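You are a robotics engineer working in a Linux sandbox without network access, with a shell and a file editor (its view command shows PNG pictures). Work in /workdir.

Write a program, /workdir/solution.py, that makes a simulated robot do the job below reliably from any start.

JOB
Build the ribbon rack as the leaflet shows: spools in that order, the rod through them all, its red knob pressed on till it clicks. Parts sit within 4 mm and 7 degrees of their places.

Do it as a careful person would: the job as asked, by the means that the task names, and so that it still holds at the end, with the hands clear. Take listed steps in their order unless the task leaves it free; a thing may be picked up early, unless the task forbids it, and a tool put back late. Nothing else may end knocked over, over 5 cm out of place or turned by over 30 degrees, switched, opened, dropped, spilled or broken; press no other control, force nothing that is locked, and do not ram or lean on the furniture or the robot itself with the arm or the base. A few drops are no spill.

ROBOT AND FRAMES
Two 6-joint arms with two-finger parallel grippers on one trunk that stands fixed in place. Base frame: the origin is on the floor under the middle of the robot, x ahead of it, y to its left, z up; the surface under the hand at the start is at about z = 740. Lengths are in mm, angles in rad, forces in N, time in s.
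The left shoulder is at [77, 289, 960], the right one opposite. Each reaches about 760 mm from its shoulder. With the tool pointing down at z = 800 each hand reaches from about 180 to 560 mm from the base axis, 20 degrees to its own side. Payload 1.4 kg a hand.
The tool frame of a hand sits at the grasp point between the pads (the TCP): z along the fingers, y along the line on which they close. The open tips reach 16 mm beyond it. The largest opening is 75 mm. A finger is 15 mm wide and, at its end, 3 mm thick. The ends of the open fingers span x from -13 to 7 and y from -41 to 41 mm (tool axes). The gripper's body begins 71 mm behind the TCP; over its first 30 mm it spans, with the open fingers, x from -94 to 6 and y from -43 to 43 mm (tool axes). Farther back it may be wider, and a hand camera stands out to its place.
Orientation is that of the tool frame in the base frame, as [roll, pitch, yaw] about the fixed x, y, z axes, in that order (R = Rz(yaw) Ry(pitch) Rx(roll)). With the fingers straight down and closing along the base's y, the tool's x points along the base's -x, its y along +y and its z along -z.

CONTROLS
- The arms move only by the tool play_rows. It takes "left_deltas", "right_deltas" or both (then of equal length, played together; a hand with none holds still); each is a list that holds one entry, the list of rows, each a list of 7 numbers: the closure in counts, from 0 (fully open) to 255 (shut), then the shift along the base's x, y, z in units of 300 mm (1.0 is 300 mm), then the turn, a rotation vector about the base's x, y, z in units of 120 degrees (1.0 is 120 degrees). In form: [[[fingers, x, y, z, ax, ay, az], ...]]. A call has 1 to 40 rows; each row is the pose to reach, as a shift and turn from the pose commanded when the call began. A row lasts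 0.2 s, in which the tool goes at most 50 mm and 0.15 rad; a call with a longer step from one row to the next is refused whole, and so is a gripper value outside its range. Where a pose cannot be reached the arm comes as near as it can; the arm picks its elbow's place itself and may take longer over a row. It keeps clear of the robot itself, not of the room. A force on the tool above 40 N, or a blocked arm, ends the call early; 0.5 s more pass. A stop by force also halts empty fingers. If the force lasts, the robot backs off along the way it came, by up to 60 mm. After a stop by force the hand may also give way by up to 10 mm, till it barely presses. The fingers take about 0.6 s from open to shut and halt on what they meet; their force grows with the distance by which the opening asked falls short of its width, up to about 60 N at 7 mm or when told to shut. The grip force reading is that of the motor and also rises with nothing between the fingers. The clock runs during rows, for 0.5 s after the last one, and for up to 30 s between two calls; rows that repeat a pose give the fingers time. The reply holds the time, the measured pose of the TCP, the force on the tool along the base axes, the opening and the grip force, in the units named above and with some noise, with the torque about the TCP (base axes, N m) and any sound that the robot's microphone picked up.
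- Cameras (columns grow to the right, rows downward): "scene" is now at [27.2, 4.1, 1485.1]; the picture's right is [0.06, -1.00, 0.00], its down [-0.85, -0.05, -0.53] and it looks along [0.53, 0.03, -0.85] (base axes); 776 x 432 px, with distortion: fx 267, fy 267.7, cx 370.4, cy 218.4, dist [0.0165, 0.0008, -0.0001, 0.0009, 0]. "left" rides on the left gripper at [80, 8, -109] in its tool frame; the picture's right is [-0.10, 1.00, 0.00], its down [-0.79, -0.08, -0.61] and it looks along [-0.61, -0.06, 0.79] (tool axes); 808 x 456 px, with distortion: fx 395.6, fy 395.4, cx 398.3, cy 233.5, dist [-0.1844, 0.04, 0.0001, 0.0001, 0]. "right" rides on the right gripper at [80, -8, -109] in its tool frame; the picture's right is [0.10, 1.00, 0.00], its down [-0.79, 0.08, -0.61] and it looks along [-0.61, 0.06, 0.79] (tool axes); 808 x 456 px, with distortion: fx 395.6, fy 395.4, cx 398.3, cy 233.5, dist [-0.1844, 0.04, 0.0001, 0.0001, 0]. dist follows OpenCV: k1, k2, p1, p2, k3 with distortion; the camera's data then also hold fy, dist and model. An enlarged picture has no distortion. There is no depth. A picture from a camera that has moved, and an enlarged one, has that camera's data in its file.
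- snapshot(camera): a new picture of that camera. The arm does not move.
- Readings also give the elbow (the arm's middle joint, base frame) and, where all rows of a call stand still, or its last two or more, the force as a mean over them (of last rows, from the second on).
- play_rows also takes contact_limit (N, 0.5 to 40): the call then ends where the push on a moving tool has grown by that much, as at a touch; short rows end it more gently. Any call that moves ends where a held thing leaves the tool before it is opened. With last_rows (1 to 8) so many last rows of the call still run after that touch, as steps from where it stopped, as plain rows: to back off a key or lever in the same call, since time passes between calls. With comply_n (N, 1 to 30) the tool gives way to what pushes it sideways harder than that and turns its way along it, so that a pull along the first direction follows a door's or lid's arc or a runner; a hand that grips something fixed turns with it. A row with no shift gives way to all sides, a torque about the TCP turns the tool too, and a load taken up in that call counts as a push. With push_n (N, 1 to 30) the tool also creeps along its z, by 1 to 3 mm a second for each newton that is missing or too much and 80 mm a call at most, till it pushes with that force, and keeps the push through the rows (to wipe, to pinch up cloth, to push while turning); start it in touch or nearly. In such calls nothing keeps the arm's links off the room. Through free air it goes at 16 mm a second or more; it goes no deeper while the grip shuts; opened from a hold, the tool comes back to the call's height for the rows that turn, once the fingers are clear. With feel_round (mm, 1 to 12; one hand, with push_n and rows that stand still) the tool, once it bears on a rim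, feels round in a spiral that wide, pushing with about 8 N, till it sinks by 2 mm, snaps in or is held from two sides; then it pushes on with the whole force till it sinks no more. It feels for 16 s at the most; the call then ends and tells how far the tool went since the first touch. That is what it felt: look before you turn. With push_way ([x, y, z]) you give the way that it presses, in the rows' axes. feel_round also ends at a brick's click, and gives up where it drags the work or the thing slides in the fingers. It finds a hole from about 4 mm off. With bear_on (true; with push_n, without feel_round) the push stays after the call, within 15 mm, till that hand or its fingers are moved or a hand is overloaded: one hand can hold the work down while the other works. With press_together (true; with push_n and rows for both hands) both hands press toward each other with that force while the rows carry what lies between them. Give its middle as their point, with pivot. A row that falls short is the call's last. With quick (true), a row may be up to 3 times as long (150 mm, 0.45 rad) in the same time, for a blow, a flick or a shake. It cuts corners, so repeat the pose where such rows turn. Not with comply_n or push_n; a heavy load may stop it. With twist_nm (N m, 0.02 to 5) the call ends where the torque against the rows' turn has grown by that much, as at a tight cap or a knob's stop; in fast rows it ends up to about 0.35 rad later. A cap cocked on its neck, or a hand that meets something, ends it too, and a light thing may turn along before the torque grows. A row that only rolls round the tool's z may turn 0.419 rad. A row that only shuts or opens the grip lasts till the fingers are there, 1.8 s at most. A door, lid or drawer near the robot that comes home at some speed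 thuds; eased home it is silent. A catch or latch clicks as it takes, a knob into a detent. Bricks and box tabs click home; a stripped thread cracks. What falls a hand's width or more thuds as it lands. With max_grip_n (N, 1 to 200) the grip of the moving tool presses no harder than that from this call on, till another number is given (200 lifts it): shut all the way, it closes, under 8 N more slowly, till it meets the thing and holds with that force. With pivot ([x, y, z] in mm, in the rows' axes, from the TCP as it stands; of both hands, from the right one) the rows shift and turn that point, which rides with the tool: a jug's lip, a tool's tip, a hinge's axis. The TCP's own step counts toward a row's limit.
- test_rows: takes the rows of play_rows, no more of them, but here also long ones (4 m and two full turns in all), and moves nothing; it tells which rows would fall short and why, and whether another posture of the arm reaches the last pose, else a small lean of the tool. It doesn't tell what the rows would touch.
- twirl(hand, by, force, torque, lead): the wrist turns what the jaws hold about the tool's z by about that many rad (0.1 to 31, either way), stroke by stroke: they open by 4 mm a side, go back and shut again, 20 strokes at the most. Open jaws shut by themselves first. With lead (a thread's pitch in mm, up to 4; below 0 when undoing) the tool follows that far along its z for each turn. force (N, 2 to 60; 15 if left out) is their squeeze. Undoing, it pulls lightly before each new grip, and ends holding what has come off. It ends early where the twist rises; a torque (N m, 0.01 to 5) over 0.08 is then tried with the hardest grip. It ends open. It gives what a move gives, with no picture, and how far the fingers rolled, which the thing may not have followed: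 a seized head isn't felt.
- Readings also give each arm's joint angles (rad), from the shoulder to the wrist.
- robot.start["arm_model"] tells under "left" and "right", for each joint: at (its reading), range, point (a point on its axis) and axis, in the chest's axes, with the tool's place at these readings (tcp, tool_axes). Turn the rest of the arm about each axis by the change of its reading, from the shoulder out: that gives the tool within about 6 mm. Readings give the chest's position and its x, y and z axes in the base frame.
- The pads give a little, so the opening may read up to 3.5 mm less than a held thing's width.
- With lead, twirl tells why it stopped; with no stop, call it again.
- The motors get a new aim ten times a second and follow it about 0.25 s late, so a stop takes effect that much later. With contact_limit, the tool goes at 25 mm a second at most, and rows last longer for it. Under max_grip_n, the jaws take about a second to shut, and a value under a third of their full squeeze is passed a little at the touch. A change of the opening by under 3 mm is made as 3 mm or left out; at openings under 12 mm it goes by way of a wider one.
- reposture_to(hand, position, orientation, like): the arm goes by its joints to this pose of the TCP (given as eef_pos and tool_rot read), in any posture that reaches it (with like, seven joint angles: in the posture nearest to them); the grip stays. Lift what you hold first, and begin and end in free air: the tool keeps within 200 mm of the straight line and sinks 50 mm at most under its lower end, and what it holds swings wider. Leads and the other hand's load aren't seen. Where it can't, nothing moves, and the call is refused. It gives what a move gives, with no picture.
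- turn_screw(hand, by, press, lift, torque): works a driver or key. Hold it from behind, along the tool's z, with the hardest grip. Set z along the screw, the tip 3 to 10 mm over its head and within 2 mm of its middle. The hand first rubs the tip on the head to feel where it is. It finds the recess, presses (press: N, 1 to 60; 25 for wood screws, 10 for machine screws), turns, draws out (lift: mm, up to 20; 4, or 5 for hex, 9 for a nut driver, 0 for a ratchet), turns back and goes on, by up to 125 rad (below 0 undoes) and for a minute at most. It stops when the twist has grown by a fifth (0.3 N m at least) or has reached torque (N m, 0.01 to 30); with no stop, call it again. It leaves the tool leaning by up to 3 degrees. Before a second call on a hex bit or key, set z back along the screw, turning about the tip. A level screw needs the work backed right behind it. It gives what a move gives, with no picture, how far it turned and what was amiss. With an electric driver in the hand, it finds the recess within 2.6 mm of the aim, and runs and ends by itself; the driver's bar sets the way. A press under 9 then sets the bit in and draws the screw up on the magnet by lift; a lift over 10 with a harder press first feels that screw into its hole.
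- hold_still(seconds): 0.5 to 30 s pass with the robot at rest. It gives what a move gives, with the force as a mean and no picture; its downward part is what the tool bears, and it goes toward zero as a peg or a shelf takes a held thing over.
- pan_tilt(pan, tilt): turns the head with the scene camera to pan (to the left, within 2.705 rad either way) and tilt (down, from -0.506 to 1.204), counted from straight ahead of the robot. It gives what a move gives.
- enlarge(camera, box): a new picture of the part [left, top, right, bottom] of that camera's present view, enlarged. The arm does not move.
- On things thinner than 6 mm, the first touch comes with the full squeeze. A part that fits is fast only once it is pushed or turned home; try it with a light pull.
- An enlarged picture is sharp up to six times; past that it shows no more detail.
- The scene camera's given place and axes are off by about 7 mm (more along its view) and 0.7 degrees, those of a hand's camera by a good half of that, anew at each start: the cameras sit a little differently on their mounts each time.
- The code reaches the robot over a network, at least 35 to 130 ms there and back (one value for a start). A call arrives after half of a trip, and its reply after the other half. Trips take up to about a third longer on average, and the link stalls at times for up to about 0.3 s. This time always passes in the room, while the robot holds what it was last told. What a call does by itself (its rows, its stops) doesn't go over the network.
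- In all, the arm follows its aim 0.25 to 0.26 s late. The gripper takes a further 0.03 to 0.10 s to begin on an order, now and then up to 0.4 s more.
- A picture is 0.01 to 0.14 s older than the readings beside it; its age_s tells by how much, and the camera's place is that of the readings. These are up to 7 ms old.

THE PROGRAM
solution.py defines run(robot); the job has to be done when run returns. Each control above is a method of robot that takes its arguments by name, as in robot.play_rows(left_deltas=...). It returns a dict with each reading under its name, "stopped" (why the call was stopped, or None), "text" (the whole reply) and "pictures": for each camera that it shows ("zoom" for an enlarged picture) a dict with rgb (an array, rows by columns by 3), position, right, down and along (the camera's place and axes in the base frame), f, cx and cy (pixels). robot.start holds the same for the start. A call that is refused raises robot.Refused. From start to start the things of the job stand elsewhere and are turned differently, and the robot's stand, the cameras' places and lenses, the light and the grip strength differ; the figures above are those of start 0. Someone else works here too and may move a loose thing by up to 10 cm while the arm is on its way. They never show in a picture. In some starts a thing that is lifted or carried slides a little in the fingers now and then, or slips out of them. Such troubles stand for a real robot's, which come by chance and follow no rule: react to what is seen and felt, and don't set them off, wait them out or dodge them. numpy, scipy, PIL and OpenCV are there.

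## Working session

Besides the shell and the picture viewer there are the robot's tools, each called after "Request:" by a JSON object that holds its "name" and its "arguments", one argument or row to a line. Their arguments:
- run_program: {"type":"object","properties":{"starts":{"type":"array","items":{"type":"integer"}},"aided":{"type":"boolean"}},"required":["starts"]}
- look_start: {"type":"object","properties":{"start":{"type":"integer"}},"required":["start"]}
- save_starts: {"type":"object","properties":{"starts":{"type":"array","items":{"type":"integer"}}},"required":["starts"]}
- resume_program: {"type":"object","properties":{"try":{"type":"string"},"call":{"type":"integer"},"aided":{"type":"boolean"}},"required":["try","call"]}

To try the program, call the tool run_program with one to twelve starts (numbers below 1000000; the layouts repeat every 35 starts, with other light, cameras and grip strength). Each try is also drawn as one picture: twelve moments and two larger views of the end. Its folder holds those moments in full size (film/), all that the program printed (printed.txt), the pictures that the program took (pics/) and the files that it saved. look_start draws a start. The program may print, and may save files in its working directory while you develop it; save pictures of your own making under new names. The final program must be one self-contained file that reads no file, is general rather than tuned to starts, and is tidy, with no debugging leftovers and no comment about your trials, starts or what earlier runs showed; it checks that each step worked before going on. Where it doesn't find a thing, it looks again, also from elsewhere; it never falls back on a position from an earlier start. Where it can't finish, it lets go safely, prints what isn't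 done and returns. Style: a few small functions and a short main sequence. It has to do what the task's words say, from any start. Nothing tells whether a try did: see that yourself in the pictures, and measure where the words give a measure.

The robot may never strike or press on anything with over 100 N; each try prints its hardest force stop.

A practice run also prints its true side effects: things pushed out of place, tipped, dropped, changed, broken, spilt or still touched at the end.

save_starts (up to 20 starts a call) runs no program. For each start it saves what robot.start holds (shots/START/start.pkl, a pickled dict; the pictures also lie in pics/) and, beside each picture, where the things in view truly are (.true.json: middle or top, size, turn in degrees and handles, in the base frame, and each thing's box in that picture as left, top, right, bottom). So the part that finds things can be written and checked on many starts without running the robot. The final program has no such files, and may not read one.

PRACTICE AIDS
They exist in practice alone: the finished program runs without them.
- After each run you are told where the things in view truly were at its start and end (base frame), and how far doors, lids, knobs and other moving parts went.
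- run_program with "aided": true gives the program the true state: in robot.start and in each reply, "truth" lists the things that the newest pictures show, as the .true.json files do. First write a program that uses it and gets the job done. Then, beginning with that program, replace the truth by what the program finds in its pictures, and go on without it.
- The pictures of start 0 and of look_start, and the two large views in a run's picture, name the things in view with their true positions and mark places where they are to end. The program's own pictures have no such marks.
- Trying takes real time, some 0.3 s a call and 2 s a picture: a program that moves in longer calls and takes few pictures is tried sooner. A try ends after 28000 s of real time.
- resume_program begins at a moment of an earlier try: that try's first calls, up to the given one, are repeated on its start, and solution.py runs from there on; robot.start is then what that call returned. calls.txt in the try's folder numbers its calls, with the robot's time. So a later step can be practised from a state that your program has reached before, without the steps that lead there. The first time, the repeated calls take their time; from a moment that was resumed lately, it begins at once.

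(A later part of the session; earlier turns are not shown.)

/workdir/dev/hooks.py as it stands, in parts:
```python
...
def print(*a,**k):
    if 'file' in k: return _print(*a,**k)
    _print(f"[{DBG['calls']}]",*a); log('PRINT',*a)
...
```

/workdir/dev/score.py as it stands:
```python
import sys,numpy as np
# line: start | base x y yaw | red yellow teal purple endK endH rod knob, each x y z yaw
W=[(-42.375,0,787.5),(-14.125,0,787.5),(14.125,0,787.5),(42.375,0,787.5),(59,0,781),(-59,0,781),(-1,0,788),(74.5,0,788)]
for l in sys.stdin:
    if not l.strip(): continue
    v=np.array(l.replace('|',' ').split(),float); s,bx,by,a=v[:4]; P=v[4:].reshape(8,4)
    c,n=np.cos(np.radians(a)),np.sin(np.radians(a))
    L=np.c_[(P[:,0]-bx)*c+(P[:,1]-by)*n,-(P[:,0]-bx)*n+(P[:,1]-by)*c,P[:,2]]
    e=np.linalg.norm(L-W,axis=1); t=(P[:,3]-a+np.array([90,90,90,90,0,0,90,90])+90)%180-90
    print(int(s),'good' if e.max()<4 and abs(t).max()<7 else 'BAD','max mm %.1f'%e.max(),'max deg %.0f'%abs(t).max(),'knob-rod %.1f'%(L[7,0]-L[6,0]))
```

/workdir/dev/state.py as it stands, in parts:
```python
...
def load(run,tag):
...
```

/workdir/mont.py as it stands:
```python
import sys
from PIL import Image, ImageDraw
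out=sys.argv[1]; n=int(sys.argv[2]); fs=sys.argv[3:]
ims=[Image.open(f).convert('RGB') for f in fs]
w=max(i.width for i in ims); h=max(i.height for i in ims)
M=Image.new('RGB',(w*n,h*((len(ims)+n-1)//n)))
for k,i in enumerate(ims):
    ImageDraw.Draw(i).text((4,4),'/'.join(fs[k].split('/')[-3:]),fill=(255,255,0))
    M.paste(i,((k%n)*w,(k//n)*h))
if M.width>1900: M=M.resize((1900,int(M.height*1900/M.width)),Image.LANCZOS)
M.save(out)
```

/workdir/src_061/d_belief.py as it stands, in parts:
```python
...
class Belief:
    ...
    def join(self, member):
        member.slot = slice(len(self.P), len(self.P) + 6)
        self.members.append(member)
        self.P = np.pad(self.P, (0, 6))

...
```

View /tmp/m.png

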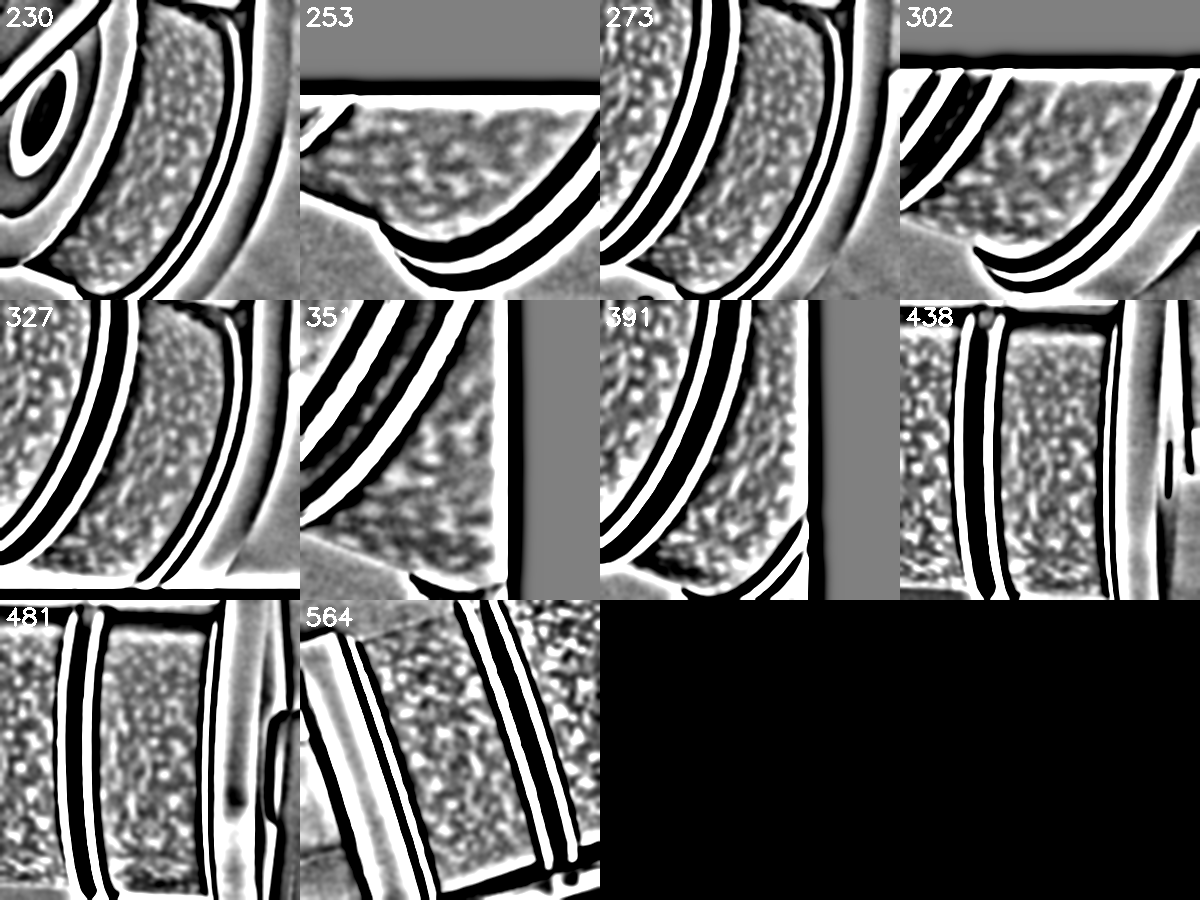

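```bash
cd /workdir && python3 dev/score.py <<'E'
152 438 -27 -80 | 430 14 787 -170 | 435 -14 787 -170 | 440 -42 787 -170 | 446 -68 787 10 | 448 -85 781 -80 | 427 31 781 -79 | 438 -26 787 11 | 452 -101 787 -169
153 424 21 -81 | 417 63 788 17 | 422 35 787 9 | 426 7 788 9 | 431 -20 787 9 | 433 -37 781 -81 | 415 80 781 -81 | 424 23 787 9 | 436 -52 787 -171
154 430 135 -70 | 416 175 787 20 | 425 148 788 20 | 435 122 788 20 | 444 96 787 20 | 450 80 781 -70 | 410 191 781 -70 | 429 137 787 20 | 455 65 787 -160
155 446 15 -80 | 438 56 788 10 | 443 29 788 10 | 449 0 788 10 | 453 -27 788 -170 | 457 -44 781 -79 | 435 72 781 -79 | 446 16 787 -169 | 460 -59 787 -169
156 405 11 -80 | 398 53 787 10 | 403 26 787 10 | 408 -2 787 -170 | 413 -30 787 10 | 416 -47 781 -79 | 394 69 781 -79 | 405 13 787 -169 | 419 -62 787 -169
157 414 58 -71 | 400 98 787 20 | 409 71 788 19 | 419 45 787 19 | 427 19 787 -161 | 433 3 781 -71 | 394 114 781 -70 | 413 59 787 -161 | 439 -12 787 -161
158 392 48 -70 | 377 87 788 -175 | 387 61 788 -160 | 397 35 787 20 | 407 8 788 20 | 413 -8 781 -70 | 371 103 781 -70 | 392 49 787 -159 | 418 -22 787 -159
159 387 -47 -90 | 387 -5 788 180 | 387 -33 788 0 | 387 -61 788 180 | 387 -88 787 0 | 387 -106 781 -90 | 387 12 781 -90 | 387 -45 787 0 | 387 -121 787 -180
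160 418 87 -69 | 403 125 788 26 | 413 99 788 21 | 423 73 788 21 | 434 47 788 -159 | 440 32 781 -69 | 397 141 781 -68 | 418 87 787 -159 | 446 17 787 -158
161 422 35 -80 | 415 76 788 10 | 420 49 788 10 | 424 21 788 10 | 429 -6 788 11 | 432 -23 781 -80 | 412 93 781 -80 | 421 36 787 10 | 434 -39 787 -170
162 387 -29 -89 | 387 13 787 2 | 387 -15 788 1 | 387 -43 787 -179 | 388 -71 788 1 | 388 -88 781 -89 | 386 30 781 -89 | 387 -27 787 1 | 389 -103 787 -179
163 396 74 -69 | 382 113 788 21 | 391 88 787 21 | 401 60 787 -159 | 411 35 788 -159 | 417 19 781 -69 | 375 129 781 -69 | 396 76 787 -159 | 423 5 787 -159
E
cat > /tmp/heads.py <<'E'
import json,glob,sys
for run in sys.argv[1:]:
    P=sorted(glob.glob(f'/workdir/runs/{run}/pics/*_zoom.json')); out=[]
    for i,p in enumerate(P):
        d=json.load(open(p))
        if d['position'][2]>1400 and i>16: out.append(p.split('/')[-1][:3]+'(prev '+P[i-1].split('/')[-1][:3]+')' if json.load(open(P[i-1]))['position'][2]<1400 else p.split('/')[-1][:3])
    print(run,' '.join(out))
E
python3 /tmp/heads.py 062_start155 062_start156 062_start159 062_start160
```

```text
152 good max mm 1.6 max deg 1 knob-rod 76.3
153 BAD max mm 1.4 max deg 8 knob-rod 76.0
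154 good max mm 1.6 max deg 0 knob-rod 76.6
155 good max mm 1.6 max deg 1 knob-rod 76.3
156 good max mm 1.5 max deg 1 knob-rod 76.3
157 good max mm 1.4 max deg 1 knob-rod 75.6
158 BAD max mm 1.1 max deg 15 knob-rod 75.6
159 good max mm 1.5 max deg 0 knob-rod 76.0
160 good max mm 1.7 max deg 5 knob-rod 75.4
161 good max mm 1.5 max deg 1 knob-rod 76.1
162 good max mm 1.4 max deg 1 knob-rod 76.0
163 good max mm 1.5 max deg 0 knob-rod 76.0
062_start155 022 044(prev 042) 078(prev 075) 110(prev 107) 111 453(prev 452) 526(prev 521) 527 528 622(prev 599) 623 624 625 626 627 628 629 630 631 632 633 634 635
062_start156 024 025 049(prev 047) 083(prev 080) 113(prev 110) 114 450(prev 449) 539(prev 533) 540 541 620(prev 598) 621 622 623 624 625 626 627 628 629 630 631 632 633
062_start159 024 025 026 049(prev 046) 077(prev 074) 078 373(prev 372) 454(prev 449) 455 456 536(prev 514) 537 538 539 540 541 542 543 544 545 546 547 548 549
062_start160 024 025 026 027 029 030 031 032 055(prev 052) 087(prev 085) 088 214(prev 208) 215 216 217 218 219 220 221 222 223 225 226 227 228 229 230 231 232 500(prev 499) 652(prev 628) 653 654 655 656 657 658 659 660 661 662 663 664 665
```

```bash
cd /workdir && R=runs/062_start; python3 mont.py /tmp/m.png 3 ${R}155/pics/{110,521,526}_zoom.png ${R}156/pics/{113,533,539}_zoom.png ${R}159/pics/{077,449,454}_zoom.png; ls ${R}160/pics/{19,20}*.png | tr '\n' ' '
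```

```text
runs/062_start160/pics/192_zoom.png runs/062_start160/pics/193_zoom.png runs/062_start160/pics/194_zoom.png runs/062_start160/pics/195_zoom.png runs/062_start160/pics/199_zoom.png runs/062_start160/pics/200_zoom.png runs/062_start160/pics/201_zoom.png runs/062_start160/pics/202_zoom.png runs/062_start160/pics/205_zoom.png runs/062_start160/pics/206_zoom.png runs/062_start160/pics/207_zoom.png runs/062_start160/pics/208_zoom.png 
```

View /tmp/m.png

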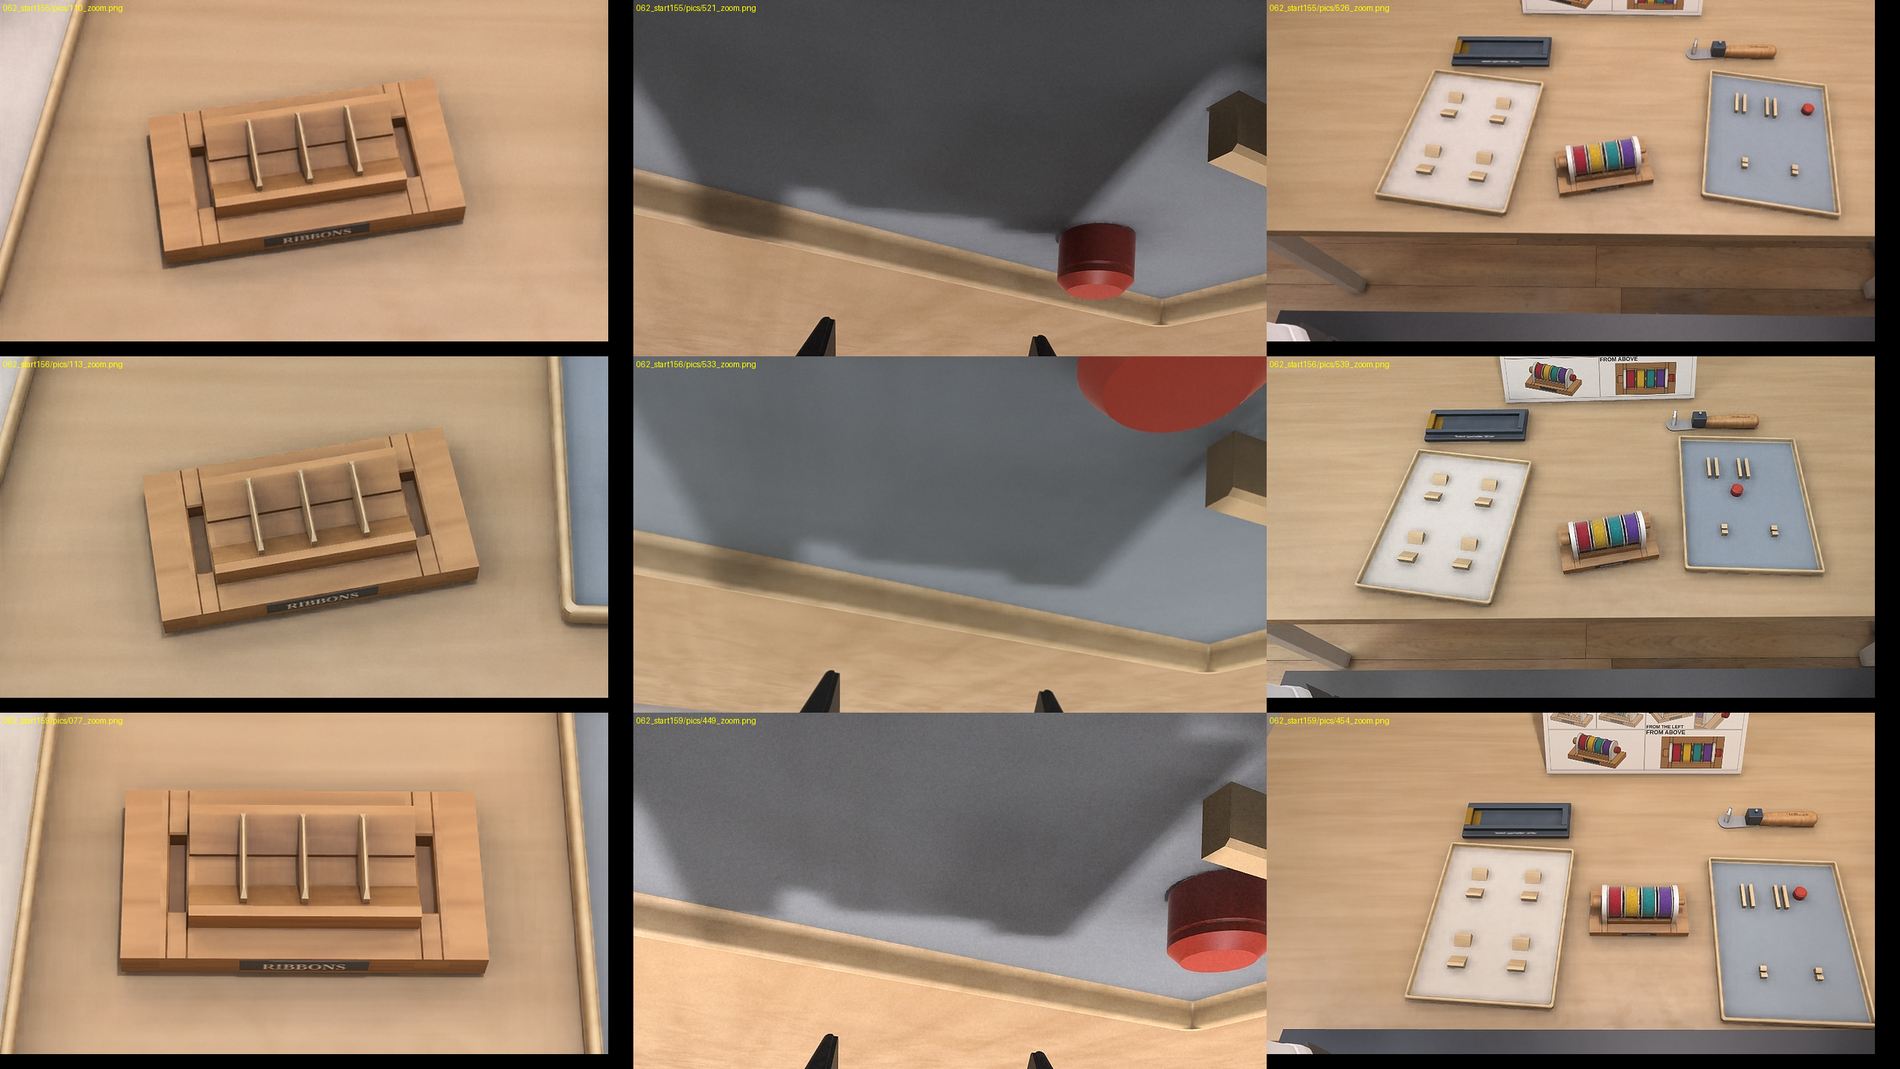

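```bash
cd /workdir && R=runs/062_start160/pics; python3 mont.py /tmp/m.png 3 $R/{193,195,200,202,205,206,207,208,214}_zoom.png; sed -n 170,200p runs/062_start160/calls.txt | cut -c1-100 | tr '\n' ';'
```

```text
170 191.4 s play_rows;171 191.4 s enlarge;172 191.8 s enlarge;173 191.9 s enlarge;174 192.3 s enlarge;175 194.3 s play_rows;176 196.1 s play_rows;177 196.2 s enlarge;178 196.4 s enlarge;179 196.8 s enlarge;180 197.1 s enlarge;181 198.3 s play_rows;182 199.2 s play_rows;183 203.4 s play_rows;184 209.3 s play_rows;185 209.4 s enlarge;186 209.5 s enlarge;187 210.5 s enlarge;188 211.0 s enlarge;189 211.5 s enlarge;190 212.0 s enlarge;191 212.6 s enlarge;192 213.4 s enlarge;193 214.0 s enlarge;194 214.6 s enlarge;195 215.3 s enlarge;196 216.0 s enlarge;197 216.6 s enlarge;198 217.2 s enlarge;199 217.8 s enlarge;200 218.4 s enlarge;
```

View /tmp/m.png

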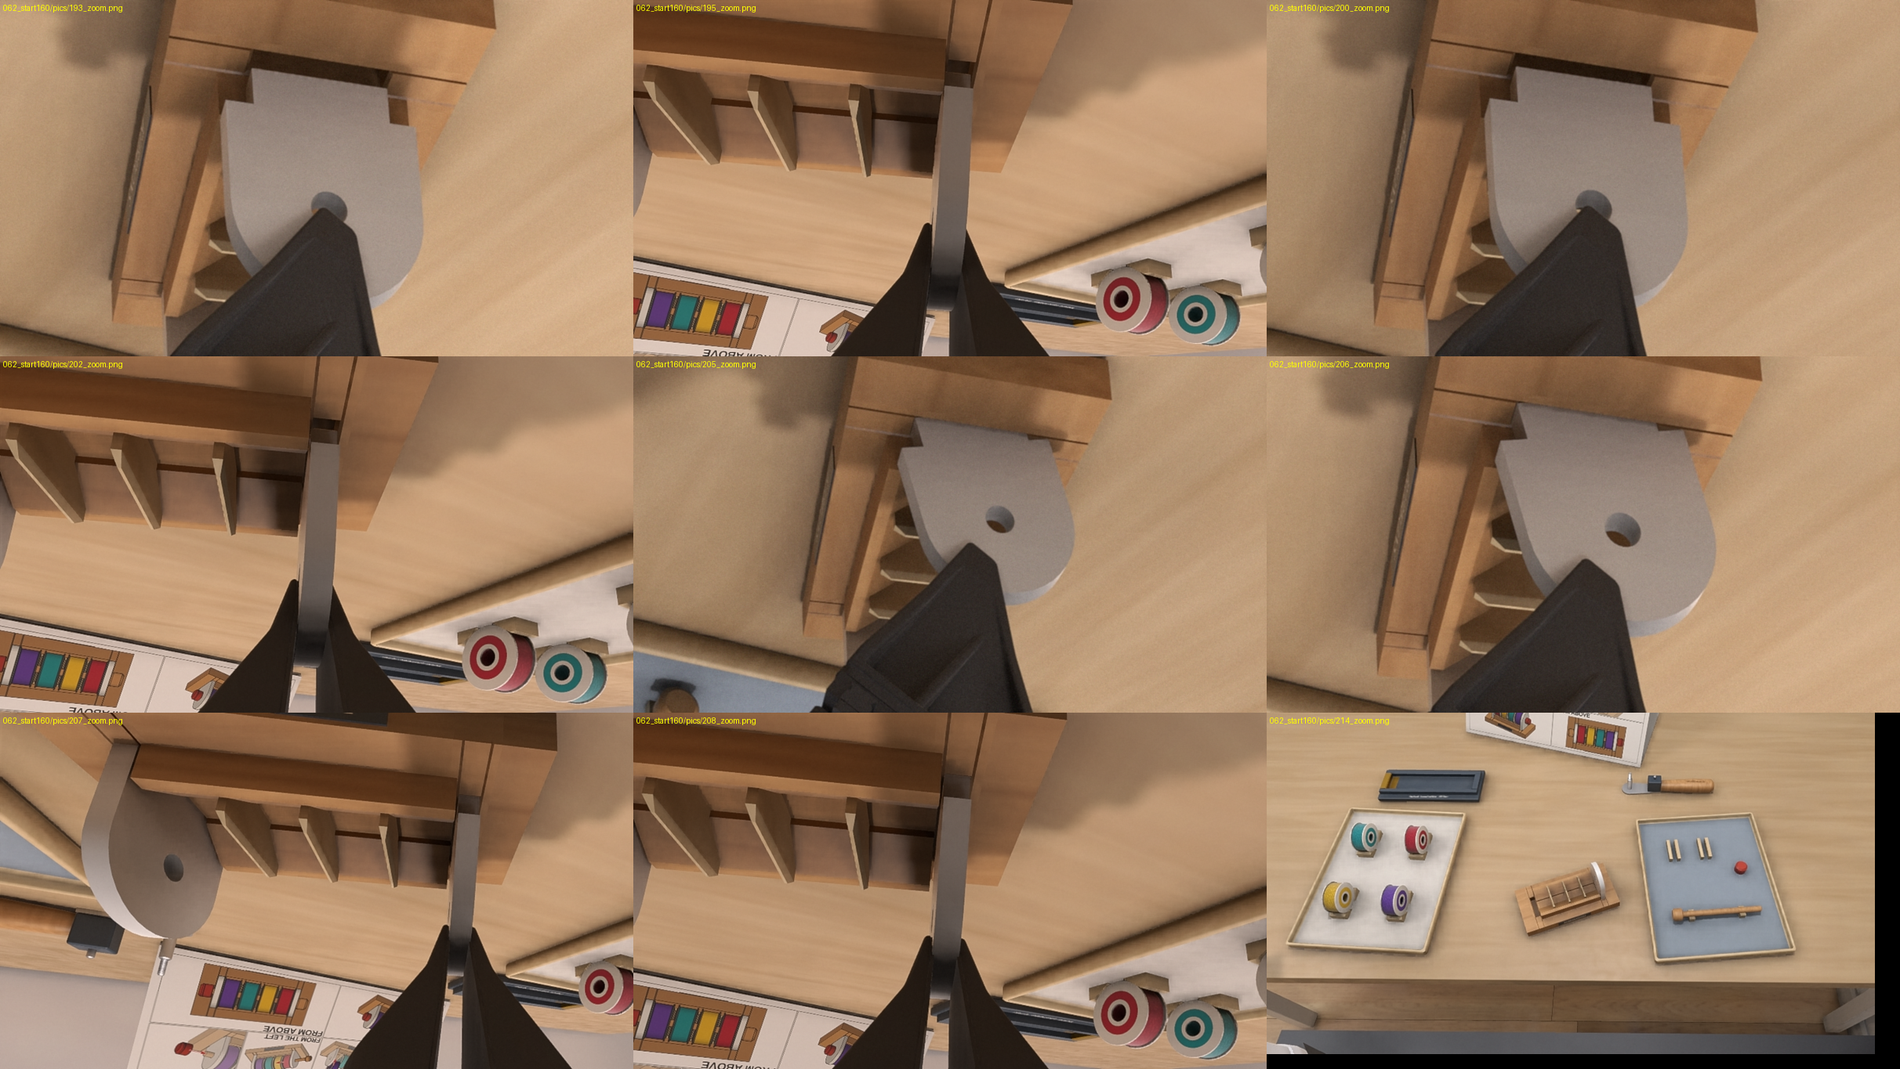

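Request:
{"name": "run_program", "arguments": {
  "starts": [164,165,166,167,168,169,170,171,172,173,174,175]
}}

```text
start 164: the program ran to its end; ended at 633 s after 527 calls; force stops 0; side effects: none; picture: runs/063_start164/film.png
truly, at the start (base frame, mm): ribbon rack base middle [374.0, 8.0, 759.0], turned 153.0 degrees; red ribbon spool middle [424.0, 243.0, 773.0], turned -8.0 degrees; yellow ribbon spool middle [310.0, 361.0, 773.0], turned -8.0 degrees; teal ribbon spool middle [438.0, 342.0, 773.0], turned -8.0 degrees; purple ribbon spool middle [295.0, 262.0, 773.0], turned -8.0 degrees; white rack end middle [436.0, -212.0, 781.0], turned -99.0 degrees; white rack end middle [427.0, -272.0, 781.0], turned -99.0 degrees; wooden ribbon rod middle [289.0, -245.0, 760.0], turned -96.0 degrees; red end knob middle [368.0, -323.0, 754.0], turned -99.0 degrees; ribbon rod tray middle [358.0, -256.0, 748.0], turned -99.0 degrees; ribbon spool tray middle [367.0, 302.0, 749.0], turned -98.0 degrees; roller handle middle [590.0, -211.0, 765.0], turned -90.0 degrees; iron type holder middle [590.0, 290.0, 750.0], turned -90.0 degrees
truly, at the end (base frame, mm): ribbon rack base middle [427.0, -4.0, 759.0], turned -81.0 degrees; red ribbon spool middle [421.0, 37.0, 788.0], turned 10.0 degrees; yellow ribbon spool middle [425.0, 10.0, 787.0], turned 9.0 degrees; teal ribbon spool middle [430.0, -18.0, 788.0], turned 9.0 degrees; purple ribbon spool middle [434.0, -45.0, 787.0], turned 9.0 degrees; white rack end middle [437.0, -62.0, 781.0], turned -81.0 degrees; white rack end middle [418.0, 54.0, 781.0], turned -81.0 degrees; wooden ribbon rod middle [427.0, -3.0, 787.0], turned 10.0 degrees; red end knob middle [439.0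, -78.0, 787.0], turned -171.0 degrees; ribbon spool tray middle [367.0, 302.0, 749.0], turned -98.0 degrees; ribbon rod tray middle [359.0, -256.0, 748.0], turned -99.0 degrees; iron type holder middle [590.0, 290.0, 750.0], turned -90.0 degrees

start 165: the program ran to its end; ended at 687 s after 574 calls; force stops 0; side effects: none; picture: runs/063_start165/film.png
truly, at the start (base frame, mm): ribbon rack base middle [563.0, -40.0, 759.0], turned 93.0 degrees; red ribbon spool middle [525.0, 208.0, 773.0], turned -5.0 degrees; yellow ribbon spool middle [403.0, 318.0, 773.0], turned -5.0 degrees; teal ribbon spool middle [533.0, 308.0, 773.0], turned -5.0 degrees; purple ribbon spool middle [395.0, 219.0, 773.0], turned -5.0 degrees; white rack end middle [568.0, -272.0, 781.0], turned -87.0 degrees; white rack end middle [571.0, -332.0, 781.0], turned -87.0 degrees; wooden ribbon rod middle [431.0, -333.0, 760.0], turned -84.0 degrees; red end knob middle [524.0, -394.0, 754.0], turned -87.0 degrees; ribbon spool tray middle [464.0, 263.0, 749.0], turned -95.0 degrees; ribbon rod tray middle [501.0, -330.0, 748.0], turned -87.0 degrees
truly, at the end (base frame, mm): ribbon rack base middle [395.0, -57.0, 759.0], turned -90.0 degrees; red ribbon spool middle [396.0, -15.0, 788.0], turned 4.0 degrees; yellow ribbon spool middle [395.0, -43.0, 787.0], turned 180.0 degrees; teal ribbon spool middle [395.0, -71.0, 787.0], turned 0.0 degrees; purple ribbon spool middle [395.0, -99.0, 788.0], turned 0.0 degrees; white rack end middle [395.0, -116.0, 781.0], turned -90.0 degrees; white rack end middle [395.0, 1.0, 781.0], turned -90.0 degrees; wooden ribbon rod middle [395.0, -56.0, 787.0], turned -180.0 degrees; red end knob middle [396.0, -131.0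, 787.0], turned -180.0 degrees; ribbon rod tray middle [501.0, -330.0, 748.0], turned -87.0 degrees; ribbon spool tray middle [464.0, 263.0, 749.0], turned -94.0 degrees

start 166: the program ran to its end; ended at 679 s after 552 calls; force stops 0; side effects: none; picture: runs/063_start166/film.png
truly, at the start (base frame, mm): ribbon rack base middle [522.0, 128.0, 759.0], turned -29.0 degrees; red ribbon spool middle [541.0, 344.0, 773.0], turned 1.0 degrees; yellow ribbon spool middle [409.0, 441.0, 773.0], turned 1.0 degrees; teal ribbon spool middle [539.0, 444.0, 773.0], turned 1.0 degrees; purple ribbon spool middle [411.0, 341.0, 773.0], turned 1.0 degrees; white rack end middle [516.0, -95.0, 781.0], turned -90.0 degrees; white rack end middle [516.0, -155.0, 781.0], turned -90.0 degrees; wooden ribbon rod middle [376.0, -150.0, 760.0], turned -87.0 degrees; red end knob middle [466.0, -215.0, 754.0], turned -90.0 degrees; ribbon spool tray middle [475.0, 393.0, 749.0], turned -89.0 degrees; ribbon rod tray middle [446.0, -150.0, 748.0], turned -90.0 degrees
truly, at the end (base frame, mm): ribbon rack base middle [407.0, 116.0, 759.0], turned -69.0 degrees; red ribbon spool middle [392.0, 155.0, 788.0], turned -161.0 degrees; yellow ribbon spool middle [402.0, 128.0, 787.0], turned -159.0 degrees; teal ribbon spool middle [412.0, 102.0, 787.0], turned 21.0 degrees; purple ribbon spool middle [422.0, 76.0, 787.0], turned -159.0 degrees; white rack end middle [428.0, 60.0, 781.0], turned -69.0 degrees; white rack end middle [386.0, 171.0, 781.0], turned -69.0 degrees; wooden ribbon rod middle [407.0, 117.0, 787.0], turned -159.0 degrees; red end knob middle [434.0, 46.0, 787.0], turned -159.0 degrees; ribbon spool tray middle [475.0, 393.0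, 749.0], turned -89.0 degrees

start 167: the program ran to its end; ended at 641 s after 547 calls; force stops 0; side effects: none; picture: runs/063_start167/film.png
truly, at the start (base frame, mm): ribbon rack base middle [481.0, 24.0, 759.0], turned 60.0 degrees; red ribbon spool middle [480.0, 247.0, 773.0], turned 4.0 degrees; yellow ribbon spool middle [343.0, 337.0, 773.0], turned 4.0 degrees; teal ribbon spool middle [473.0, 347.0, 773.0], turned 4.0 degrees; purple ribbon spool middle [350.0, 237.0, 773.0], turned 4.0 degrees; white rack end middle [475.0, -227.0, 781.0], turned -93.0 degrees; white rack end middle [472.0, -287.0, 781.0], turned -93.0 degrees; wooden ribbon rod middle [332.0, -275.0, 760.0], turned -89.0 degrees; red end knob middle [419.0, -344.0, 754.0], turned -93.0 degrees; ribbon rod tray middle [402.0, -279.0, 748.0], turned -93.0 degrees; ribbon spool tray middle [411.0, 292.0, 749.0], turned -86.0 degrees; roller handle middle [640.0, -211.0, 765.0], turned -90.0 degrees; iron type holder middle [640.0, 290.0, 750.0], turned -90.0 degrees
truly, at the end (base frame, mm): ribbon rack base middle [369.0, -14.0, 759.0], turned -79.0 degrees; red ribbon spool middle [361.0, 27.0, 787.0], turned 11.0 degrees; yellow ribbon spool middle [366.0, 0.0, 788.0], turned 11.0 degrees; teal ribbon spool middle [372.0, -27.0, 787.0], turned 11.0 degrees; purple ribbon spool middle [377.0, -55.0, 787.0], turned -169.0 degrees; white rack end middle [380.0, -72.0, 781.0], turned -79.0 degrees; white rack end middle [357.0, 44.0, 781.0], turned -78.0 degrees; wooden ribbon rod middle [369.0, -12.0, 787.0], turned -168.0 degrees; red end knob middle [384.0, -87.0, 787.0], turned -168.0 degrees; ribbon rod tray middle [402.0, -279.0, 748.0],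 turned -93.0 degrees; ribbon spool tray middle [412.0, 292.0, 749.0], turned -86.0 degrees

start 168: the program ran to its end; ended at 656 s after 551 calls; force stops 0; side effects: none; picture: runs/063_start168/film.png
truly, at the start (base frame, mm): ribbon rack base middle [396.0, 89.0, 759.0], turned -7.0 degrees; red ribbon spool middle [415.0, 325.0, 773.0], turned -6.0 degrees; yellow ribbon spool middle [295.0, 437.0, 773.0], turned -6.0 degrees; teal ribbon spool middle [424.0, 424.0, 773.0], turned -6.0 degrees; purple ribbon spool middle [285.0, 337.0, 773.0], turned -6.0 degrees; white rack end middle [439.0, -140.0, 781.0], turned -80.0 degrees; white rack end middle [450.0, -199.0, 781.0], turned -80.0 degrees; wooden ribbon rod middle [311.0, -219.0, 760.0], turned -77.0 degrees; red end knob middle [411.0, -267.0, 754.0], turned -80.0 degrees; ribbon rod tray middle [380.0, -207.0, 748.0], turned -80.0 degrees; ribbon spool tray middle [355.0, 381.0, 749.0], turned -96.0 degrees; roller handle middle [590.0, -161.0, 765.0], turned -90.0 degrees; iron type holder middle [590.0, 340.0, 750.0], turned -90.0 degrees
truly, at the end (base frame, mm): ribbon rack base middle [393.0, 62.0, 759.0], turned -70.0 degrees; red ribbon spool middle [378.0, 102.0, 788.0], turned -160.0 degrees; yellow ribbon spool middle [388.0, 76.0, 787.0], turned 20.0 degrees; teal ribbon spool middle [398.0, 49.0, 788.0], turned 20.0 degrees; purple ribbon spool middle [408.0, 23.0, 788.0], turned 20.0 degrees; white rack end middle [413.0, 7.0, 781.0], turned -70.0 degrees; white rack end middle [373.0, 117.0, 781.0], turned -70.0 degrees; wooden ribbon rod middle [392.0, 63.0, 787.0], turned -160.0 degrees; red end knob middle [419.0, -8.0, 787.0], turned -159.0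 degrees; ribbon spool tray middle [355.0, 381.0, 749.0], turned -96.0 degrees; ribbon rod tray middle [380.0, -206.0, 748.0], turned -80.0 degrees; iron type holder middle [590.0, 340.0, 750.0], turned -90.0 degrees

start 169: the program ran to its end; ended at 589 s after 499 calls; force stops 0; side effects: none; picture: runs/063_start169/film.png
truly, at the start (base frame, mm): ribbon rack base middle [462.0, -10.0, 759.0], turned -171.0 degrees; red ribbon spool middle [530.0, 188.0, 773.0], turned -3.0 degrees; yellow ribbon spool middle [406.0, 295.0, 773.0], turned -3.0 degrees; teal ribbon spool middle [536.0, 288.0, 773.0], turned -3.0 degrees; purple ribbon spool middle [400.0, 195.0, 773.0], turned -3.0 degrees; white rack end middle [532.0, -230.0, 781.0], turned -82.0 degrees; white rack end middle [540.0, -289.0, 781.0], turned -82.0 degrees; wooden ribbon rod middle [401.0, -304.0, 760.0], turned -79.0 degrees; red end knob middle [500.0, -356.0, 754.0], turned -82.0 degrees; ribbon spool tray middle [468.0, 242.0, 749.0], turned -93.0 degrees; ribbon rod tray middle [471.0, -294.0, 748.0], turned -82.0 degrees
truly, at the end (base frame, mm): ribbon rack base middle [403.0, -46.0, 759.0], turned -89.0 degrees; red ribbon spool middle [403.0, -4.0, 788.0], turned 2.0 degrees; yellow ribbon spool middle [403.0, -33.0, 788.0], turned 1.0 degrees; teal ribbon spool middle [403.0, -60.0, 787.0], turned 1.0 degrees; purple ribbon spool middle [403.0, -88.0, 787.0], turned -179.0 degrees; white rack end middle [404.0, -105.0, 781.0], turned -89.0 degrees; white rack end middle [402.0, 13.0, 781.0], turned -89.0 degrees; wooden ribbon rod middle [403.0, -45.0, 787.0], turned -179.0 degrees; red end knob middle [404.0, -121.0, 787.0], turned -179.0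 degrees; ribbon rod tray middle [470.0, -294.0, 748.0], turned -82.0 degrees; ribbon spool tray middle [468.0, 242.0, 749.0], turned -93.0 degrees

start 170: the program ran to its end; ended at 736 s after 575 calls; force stops 0; side effects: none; picture: runs/063_start170/film.png
truly, at the start (base frame, mm): ribbon rack base middle [549.0, 121.0, 759.0], turned 162.0 degrees; red ribbon spool middle [577.0, 375.0, 773.0], turned -3.0 degrees; yellow ribbon spool middle [451.0, 480.0, 773.0], turned -3.0 degrees; teal ribbon spool middle [581.0, 475.0, 773.0], turned -3.0 degrees; purple ribbon spool middle [447.0, 381.0, 773.0], turned -3.0 degrees; white rack end middle [599.0, -120.0, 781.0], turned -82.0 degrees; white rack end middle [607.0, -180.0, 781.0], turned -82.0 degrees; wooden ribbon rod middle [467.0, -193.0, 760.0], turned -79.0 degrees; red end knob middle [565.0, -246.0, 754.0], turned -82.0 degrees; ribbon rod tray middle [537.0, -184.0, 748.0], turned -82.0 degrees; ribbon spool tray middle [514.0, 428.0, 749.0], turned -93.0 degrees
truly, at the end (base frame, mm): ribbon rack base middle [443.0, 70.0, 759.0], turned -69.0 degrees; red ribbon spool middle [428.0, 109.0, 787.0], turned -159.0 degrees; yellow ribbon spool middle [438.0, 83.0, 788.0], turned 21.0 degrees; teal ribbon spool middle [448.0, 57.0, 788.0], turned 21.0 degrees; purple ribbon spool middle [458.0, 31.0, 787.0], turned 21.0 degrees; white rack end middle [464.0, 15.0, 781.0], turned -69.0 degrees; white rack end middle [422.0, 125.0, 781.0], turned -69.0 degrees; wooden ribbon rod middle [442.0, 71.0, 787.0], turned 21.0 degrees; red end knob middle [469.0, 0.0, 787.0], turned -159.0 degrees; ribbon spool tray middle [519.0, 427.0, 749.0], turned -93.0 degrees

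start 171: the program ran to its end; ended at 665 s after 555 calls; force stops 0; side effects: none; picture: runs/063_start171/film.png
truly, at the start (base frame, mm): ribbon rack base middle [541.0, 141.0, 759.0], turned 171.0 degrees; red ribbon spool middle [520.0, 371.0, 773.0], turned 4.0 degrees; yellow ribbon spool middle [382.0, 461.0, 773.0], turned 4.0 degrees; teal ribbon spool middle [512.0, 471.0, 773.0], turned 4.0 degrees; purple ribbon spool middle [390.0, 361.0, 773.0], turned 4.0 degrees; white rack end middle [527.0, -85.0, 781.0], turned -83.0 degrees; white rack end middle [534.0, -145.0, 781.0], turned -83.0 degrees; wooden ribbon rod middle [394.0, -156.0, 760.0], turned -80.0 degrees; red end knob middle [491.0, -210.0, 754.0], turned -83.0 degrees; ribbon spool tray middle [451.0, 416.0, 749.0], turned -86.0 degrees; ribbon rod tray middle [464.0, -148.0, 748.0], turned -83.0 degrees; iron type holder middle [690.0, 390.0, 750.0], turned -90.0 degrees
truly, at the end (base frame, mm): ribbon rack base middle [431.0, 108.0, 759.0], turned -70.0 degrees; red ribbon spool middle [417.0, 147.0, 788.0], turned -160.0 degrees; yellow ribbon spool middle [427.0, 121.0, 787.0], turned 20.0 degrees; teal ribbon spool middle [436.0, 94.0, 788.0], turned 20.0 degrees; purple ribbon spool middle [446.0, 68.0, 788.0], turned 20.0 degrees; white rack end middle [452.0, 52.0, 781.0], turned -70.0 degrees; white rack end middle [411.0, 163.0, 781.0], turned -70.0 degrees; wooden ribbon rod middle [431.0, 109.0, 787.0], turned 21.0 degrees; red end knob middle [457.0, 37.0, 787.0], turned -160.0 degrees; ribbon spool tray middle [451.0, 416.0, 749.0], turned -86.0 degrees
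Trouble: the base left the left hand.

start 172: the program ran to its end; ended at 641 s after 549 calls; force stops 0; side effects: none; picture: runs/063_start172/film.png
truly, at the start (base frame, mm): ribbon rack base middle [387.0, 48.0, 759.0], turned 107.0 degrees; red ribbon spool middle [407.0, 253.0, 773.0], turned -1.0 degrees; yellow ribbon spool middle [279.0, 356.0, 773.0], turned -1.0 degrees; teal ribbon spool middle [409.0, 353.0, 773.0], turned -1.0 degrees; purple ribbon spool middle [277.0, 256.0, 773.0], turned -1.0 degrees; white rack end middle [459.0, -230.0, 781.0], turned -106.0 degrees; white rack end middle [443.0, -288.0, 781.0], turned -106.0 degrees; wooden ribbon rod middle [310.0, -246.0, 760.0], turned -102.0 degrees; red end knob middle [379.0, -333.0, 754.0], turned -106.0 degrees; ribbon spool tray middle [343.0, 304.0, 749.0], turned -91.0 degrees; ribbon rod tray middle [377.0, -265.0, 748.0], turned -106.0 degrees; iron type holder middle [590.0, 290.0, 750.0], turned -90.0 degrees
truly, at the end (base frame, mm): ribbon rack base middle [398.0, 2.0, 759.0], turned -80.0 degrees; red ribbon spool middle [391.0, 44.0, 787.0], turned 10.0 degrees; yellow ribbon spool middle [396.0, 17.0, 788.0], turned 10.0 degrees; teal ribbon spool middle [401.0, -12.0, 788.0], turned 10.0 degrees; purple ribbon spool middle [406.0, -39.0, 788.0], turned -170.0 degrees; white rack end middle [409.0, -56.0, 781.0], turned -80.0 degrees; white rack end middle [388.0, 60.0, 781.0], turned -80.0 degrees; wooden ribbon rod middle [398.0, 4.0, 787.0], turned -170.0 degrees; red end knob middle [412.0, -71.0, 787.0], turned -169.0 degrees; ribbon spool tray middle [343.0, 304.0, 749.0], turned -91.0 degrees; ribbon rod tray middle [377.0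, -265.0, 748.0], turned -106.0 degrees

start 173: the program ran to its end; ended at 564 s after 493 calls; force stops 0; side effects: none; picture: runs/063_start173/film.png
truly, at the start (base frame, mm): ribbon rack base middle [423.0, 183.0, 759.0], turned -166.0 degrees; yellow ribbon spool middle [363.0, 486.0, 773.0], turned 0.0 degrees; teal ribbon spool middle [493.0, 487.0, 773.0], turned 0.0 degrees; purple ribbon spool middle [364.0, 386.0, 773.0], turned 0.0 degrees; white rack end middle [517.0, -116.0, 781.0], turned -98.0 degrees; white rack end middle [508.0, -175.0, 781.0], turned -98.0 degrees; wooden ribbon rod middle [370.0, -151.0, 760.0], turned -95.0 degrees; red end knob middle [450.0, -228.0, 754.0], turned -98.0 degrees; ribbon spool tray middle [428.0, 436.0, 749.0], turned -90.0 degrees; ribbon rod tray middle [440.0, -161.0, 748.0], turned -98.0 degrees; iron type holder middle [640.0, 390.0, 750.0], turned -90.0 degrees
truly, at the end (base frame, mm): ribbon rack base middle [420.0, 116.0, 759.0], turned -69.0 degrees; red ribbon spool middle [405.0, 155.0, 788.0], turned 25.0 degrees; yellow ribbon spool middle [415.0, 129.0, 787.0], turned 21.0 degrees; teal ribbon spool middle [425.0, 103.0, 788.0], turned 21.0 degrees; purple ribbon spool middle [435.0, 77.0, 787.0], turned -159.0 degrees; white rack end middle [441.0, 61.0, 781.0], turned -69.0 degrees; white rack end middle [399.0, 171.0, 781.0], turned -69.0 degrees; wooden ribbon rod middle [419.0, 117.0, 787.0], turned 21.0 degrees; red end knob middle [447.0, 47.0, 787.0], turned -159.0 degrees; ribbon spool tray middle [429.0, 436.0, 749.0], turned -90.0 degrees; ribbon rod tray middle [440.0, -160.0, 748.0], turned -98.0 degrees

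start 174: the program ran to its end; ended at 708 s after 580 calls; force stops 0; side effects: none; picture: runs/063_start174/film.png
truly, at the start (base frame, mm): ribbon rack base middle [458.0, 59.0, 759.0], turned 126.0 degrees; red ribbon spool middle [423.0, 271.0, 773.0], turned -3.0 degrees; yellow ribbon spool middle [298.0, 378.0, 773.0], turned -3.0 degrees; teal ribbon spool middle [428.0, 371.0, 773.0], turned -3.0 degrees; purple ribbon spool middle [293.0, 278.0, 773.0], turned -3.0 degrees; white rack end middle [464.0, -132.0, 781.0], turned -93.0 degrees; white rack end middle [461.0, -192.0, 781.0], turned -93.0 degrees; wooden ribbon rod middle [322.0, -180.0, 760.0], turned -90.0 degrees; red end knob middle [408.0, -249.0, 754.0], turned -93.0 degrees; ribbon spool tray middle [361.0, 324.0, 749.0], turned -93.0 degrees; iron type holder middle [590.0, 290.0, 750.0], turned -90.0 degrees; ribbon rod tray middle [392.0, -183.0, 748.0], turned -93.0 degrees; ribbon rack leaflet middle [749.0, 101.0, 873.0], turned -91.0 degrees; roller handle middle [590.0, -211.0, 765.0], turned -90.0 degrees
truly, at the end (base frame, mm): ribbon rack base middle [424.0, 72.0, 759.0], turned -68.0 degrees; red ribbon spool middle [409.0, 111.0, 788.0], turned 24.0 degrees; yellow ribbon spool middle [420.0, 85.0, 787.0], turned 22.0 degrees; teal ribbon spool middle [430.0, 59.0, 788.0], turned 22.0 degrees; purple ribbon spool middle [440.0, 33.0, 788.0], turned -158.0 degrees; white rack end middle [446.0, 17.0, 781.0], turned -68.0 degrees; white rack end middle [403.0, 126.0, 781.0], turned -68.0 degrees; wooden ribbon rod middle [424.0, 73.0, 787.0], turned 22.0 degrees; red end knob middle [453.0, 3.0, 787.0], turned -158.0 degrees; ribbon spool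 tray middle [361.0, 324.0, 749.0], turned -93.0 degrees; ribbon rod tray middle [392.0, -183.0, 748.0], turned -93.0 degrees
Trouble: the end and the base are not both to be seen.

start 175: the program ran to its end; ended at 574 s after 502 calls; force stops 0; side effects: none; picture: runs/063_start175/film.png
truly, at the start (base frame, mm): ribbon rack base middle [451.0, -31.0, 759.0], turned -150.0 degrees; red ribbon spool middle [429.0, 216.0, 773.0], turned -6.0 degrees; yellow ribbon spool middle [310.0, 329.0, 773.0], turned -6.0 degrees; teal ribbon spool middle [439.0, 315.0, 773.0], turned -6.0 degrees; purple ribbon spool middle [300.0, 230.0, 773.0], turned -6.0 degrees; white rack end middle [464.0, -261.0, 781.0], turned -104.0 degrees; white rack end middle [450.0, -319.0, 781.0], turned -104.0 degrees; wooden ribbon rod middle [315.0, -281.0, 760.0], turned -100.0 degrees; red end knob middle [388.0, -366.0, 754.0], turned -104.0 degrees; ribbon rod tray middle [384.0, -298.0, 748.0], turned -104.0 degrees; ribbon spool tray middle [369.0, 273.0, 749.0], turned -96.0 degrees; roller handle middle [590.0, -261.0, 765.0], turned -90.0 degrees; iron type holder middle [590.0, 240.0, 750.0], turned -90.0 degrees
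truly, at the end (base frame, mm): ribbon rack base middle [386.0, -26.0, 759.0], turned -90.0 degrees; red ribbon spool middle [386.0, 16.0, 788.0], turned 0.0 degrees; yellow ribbon spool middle [386.0, -11.0, 787.0], turned 0.0 degrees; teal ribbon spool middle [386.0, -40.0, 788.0], turned -180.0 degrees; purple ribbon spool middle [386.0, -68.0, 787.0], turned -179.0 degrees; white rack end middle [387.0, -85.0, 781.0], turned -89.0 degrees; white rack end middle [385.0, 34.0, 781.0], turned -90.0 degrees; wooden ribbon rod middle [386.0, -24.0, 787.0], turned -179.0 degrees; red end knob middle [387.0, -100.0, 787.0], turned -179.0 degrees; ribbon rod tray middle [384.0, -298.0, 748.0], turned -104.0 degrees; ribbon spool tray middle [370.0, 273.0, 749.0], turned -96.0 degrees
```

```bash
cd /workdir && python3 dev/score.py <<'E'
164 427 -4 -81 | 421 37 788 10 | 425 10 787 9 | 430 -18 788 9 | 434 -45 787 9 | 437 -62 781 -81 | 418 54 781 -81 | 427 -3 787 10 | 439 -78 787 -171
165 395 -57 -90 | 396 -15 788 4 | 395 -43 787 180 | 395 -71 787 0 | 395 -99 788 0 | 395 -116 781 -90 | 395 1 781 -90 | 395 -56 787 -180 | 396 -131 787 -180
166 407 116 -69 | 392 155 788 -161 | 402 128 787 -159 | 412 102 787 21 | 422 76 787 -159 | 428 60 781 -69 | 386 171 781 -69 | 407 117 787 -159 | 434 46 787 -159
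167 369 -14 -79 | 361 27 787 11 | 366 0 788 11 | 372 -27 787 11 | 377 -55 787 -169 | 380 -72 781 -79 | 357 44 781 -78 | 369 -12 787 -168 | 384 -87 787 -168
168 393 62 -70 | 378 102 788 -160 | 388 76 787 20 | 398 49 788 20 | 408 23 788 20 | 413 7 781 -70 | 373 117 781 -70 | 392 63 787 -160 | 419 -8 787 -159
169 403 -46 -89 | 403 -4 788 2 | 403 -33 788 1 | 403 -60 787 1 | 403 -88 787 -179 | 404 -105 781 -89 | 402 13 781 -89 | 403 -45 787 -179 | 404 -121 787 -179
170 443 70 -69 | 428 109 787 -159 | 438 83 788 21 | 448 57 788 21 | 458 31 787 21 | 464 15 781 -69 | 422 125 781 -69 | 442 71 787 21 | 469 0 787 -159
171 431 108 -70 | 417 147 788 -160 | 427 121 787 20 | 436 94 788 20 | 446 68 788 20 | 452 52 781 -70 | 411 163 781 -70 | 431 109 787 21 | 457 37 787 -160
172 398 2 -80 | 391 44 787 10 | 396 17 788 10 | 401 -12 788 10 | 406 -39 788 -170 | 409 -56 781 -80 | 388 60 781 -80 | 398 4 787 -170 | 412 -71 787 -169
173 420 116 -69 | 405 155 788 25 | 415 129 787 21 | 425 103 788 21 | 435 77 787 -159 | 441 61 781 -69 | 399 171 781 -69 | 419 117 787 21 | 447 47 787 -159
174 424 72 -68 | 409 111 788 24 | 420 85 787 22 | 430 59 788 22 | 440 33 788 -158 | 446 17 781 -68 | 403 126 781 -68 | 424 73 787 22 | 453 3 787 -158
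175 386 -26 -90 | 386 16 788 0 | 386 -11 787 0 | 386 -40 788 -180 | 386 -68 787 -179 | 387 -85 781 -89 | 385 34 781 -90 | 386 -24 787 -179 | 387 -100 787 -179
E
python3 /tmp/heads.py 063_start171 063_start174 063_start170 061_start141 061_start146 061_start151; ls runs/063_start171/pics/*.png | sed 's/.*\///;s/_zoom.png//' | head -70 | tr '\n' ' '
```

```text
164 good max mm 1.2 max deg 1 knob-rod 76.0
165 good max mm 1.5 max deg 4 knob-rod 75.0
166 good max mm 1.3 max deg 2 knob-rod 76.0
167 good max mm 1.4 max deg 1 knob-rod 76.5
168 good max mm 1.2 max deg 1 knob-rod 76.0
169 good max mm 1.3 max deg 1 knob-rod 76.0
170 good max mm 1.3 max deg 0 knob-rod 76.0
171 good max mm 1.5 max deg 1 knob-rod 76.6
172 good max mm 1.5 max deg 1 knob-rod 76.3
173 good max mm 1.2 max deg 4 knob-rod 75.4
174 good max mm 1.5 max deg 2 knob-rod 75.8
175 good max mm 1.5 max deg 1 knob-rod 76.0
063_start171 025 026 027 028 029 030 032 033 058(prev 055) 089(prev 074) 090 091 092 093 095 096 097 098 099 100 102 103 104 105 106 107 109 110 111 112 113 114 140(prev 137) 141 453(prev 452) 591(prev 567) 592 593 594 595 596 597 598 599 600 601 602 603 604
063_start174 024 026 027 028 029 030 031 033 034 035 058(prev 056) 091(prev 088) 092 136(prev 130) 137 138 139 140 141 142 143 144 145 147 148 149 150 151 152 153 154 455(prev 454) 617(prev 593) 618 619 620 621 622 623 624 625 626 627 628 629 630
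063_start170 044(prev 041) 077(prev 074) 107(prev 104) 108 437(prev 436) 611(prev 586) 612 613 614 615 616 617 618 619 620 621 622 623 624
061_start141 025 026 027 029 030 031 054(prev 051) 069(prev 061) 070 071 072 073 074 076 077 078 079 080 082 083 084 085 086 088 089 090 091 092 120(prev 117) 121 451(prev 450) 600(prev 574) 601 602 603 604 605 606 607 608 609 610 611 612 613
061_start146 046(prev 043) 062(prev 053) 063 064 065 066 068 069 070 071 072 073 075 076 077 104(prev 101) 131(prev 128) 132 438(prev 437) 578(prev 555) 579 580 581 582 583 584 585 586 587 588 589 590 591
061_start151 024 026 027 028 029 030 054(prev 052) 070(prev 062) 071 072 073 074 076 077 078 079 080 081 083 084 085 086 087 089 115(prev 112) 116 420(prev 419) 589(prev 568) 590 591 592 593 594 595 596 597 598 599 600 601 602
000_left.png 000_right.png 000_scene.png 004 005 007_scene.png 008 009 010 011 012 013 014 015 016 018 019 020 021 022 023 025 026 027 028 029 030 032 033 036 037 039 040 043 044 048 049 052 053 055 058 063 065 067 070 072 074 089 090 091 092 093 095 096 097 098 099 100 102 103 104 105 106 107 109 110 111 112 113 114 
```

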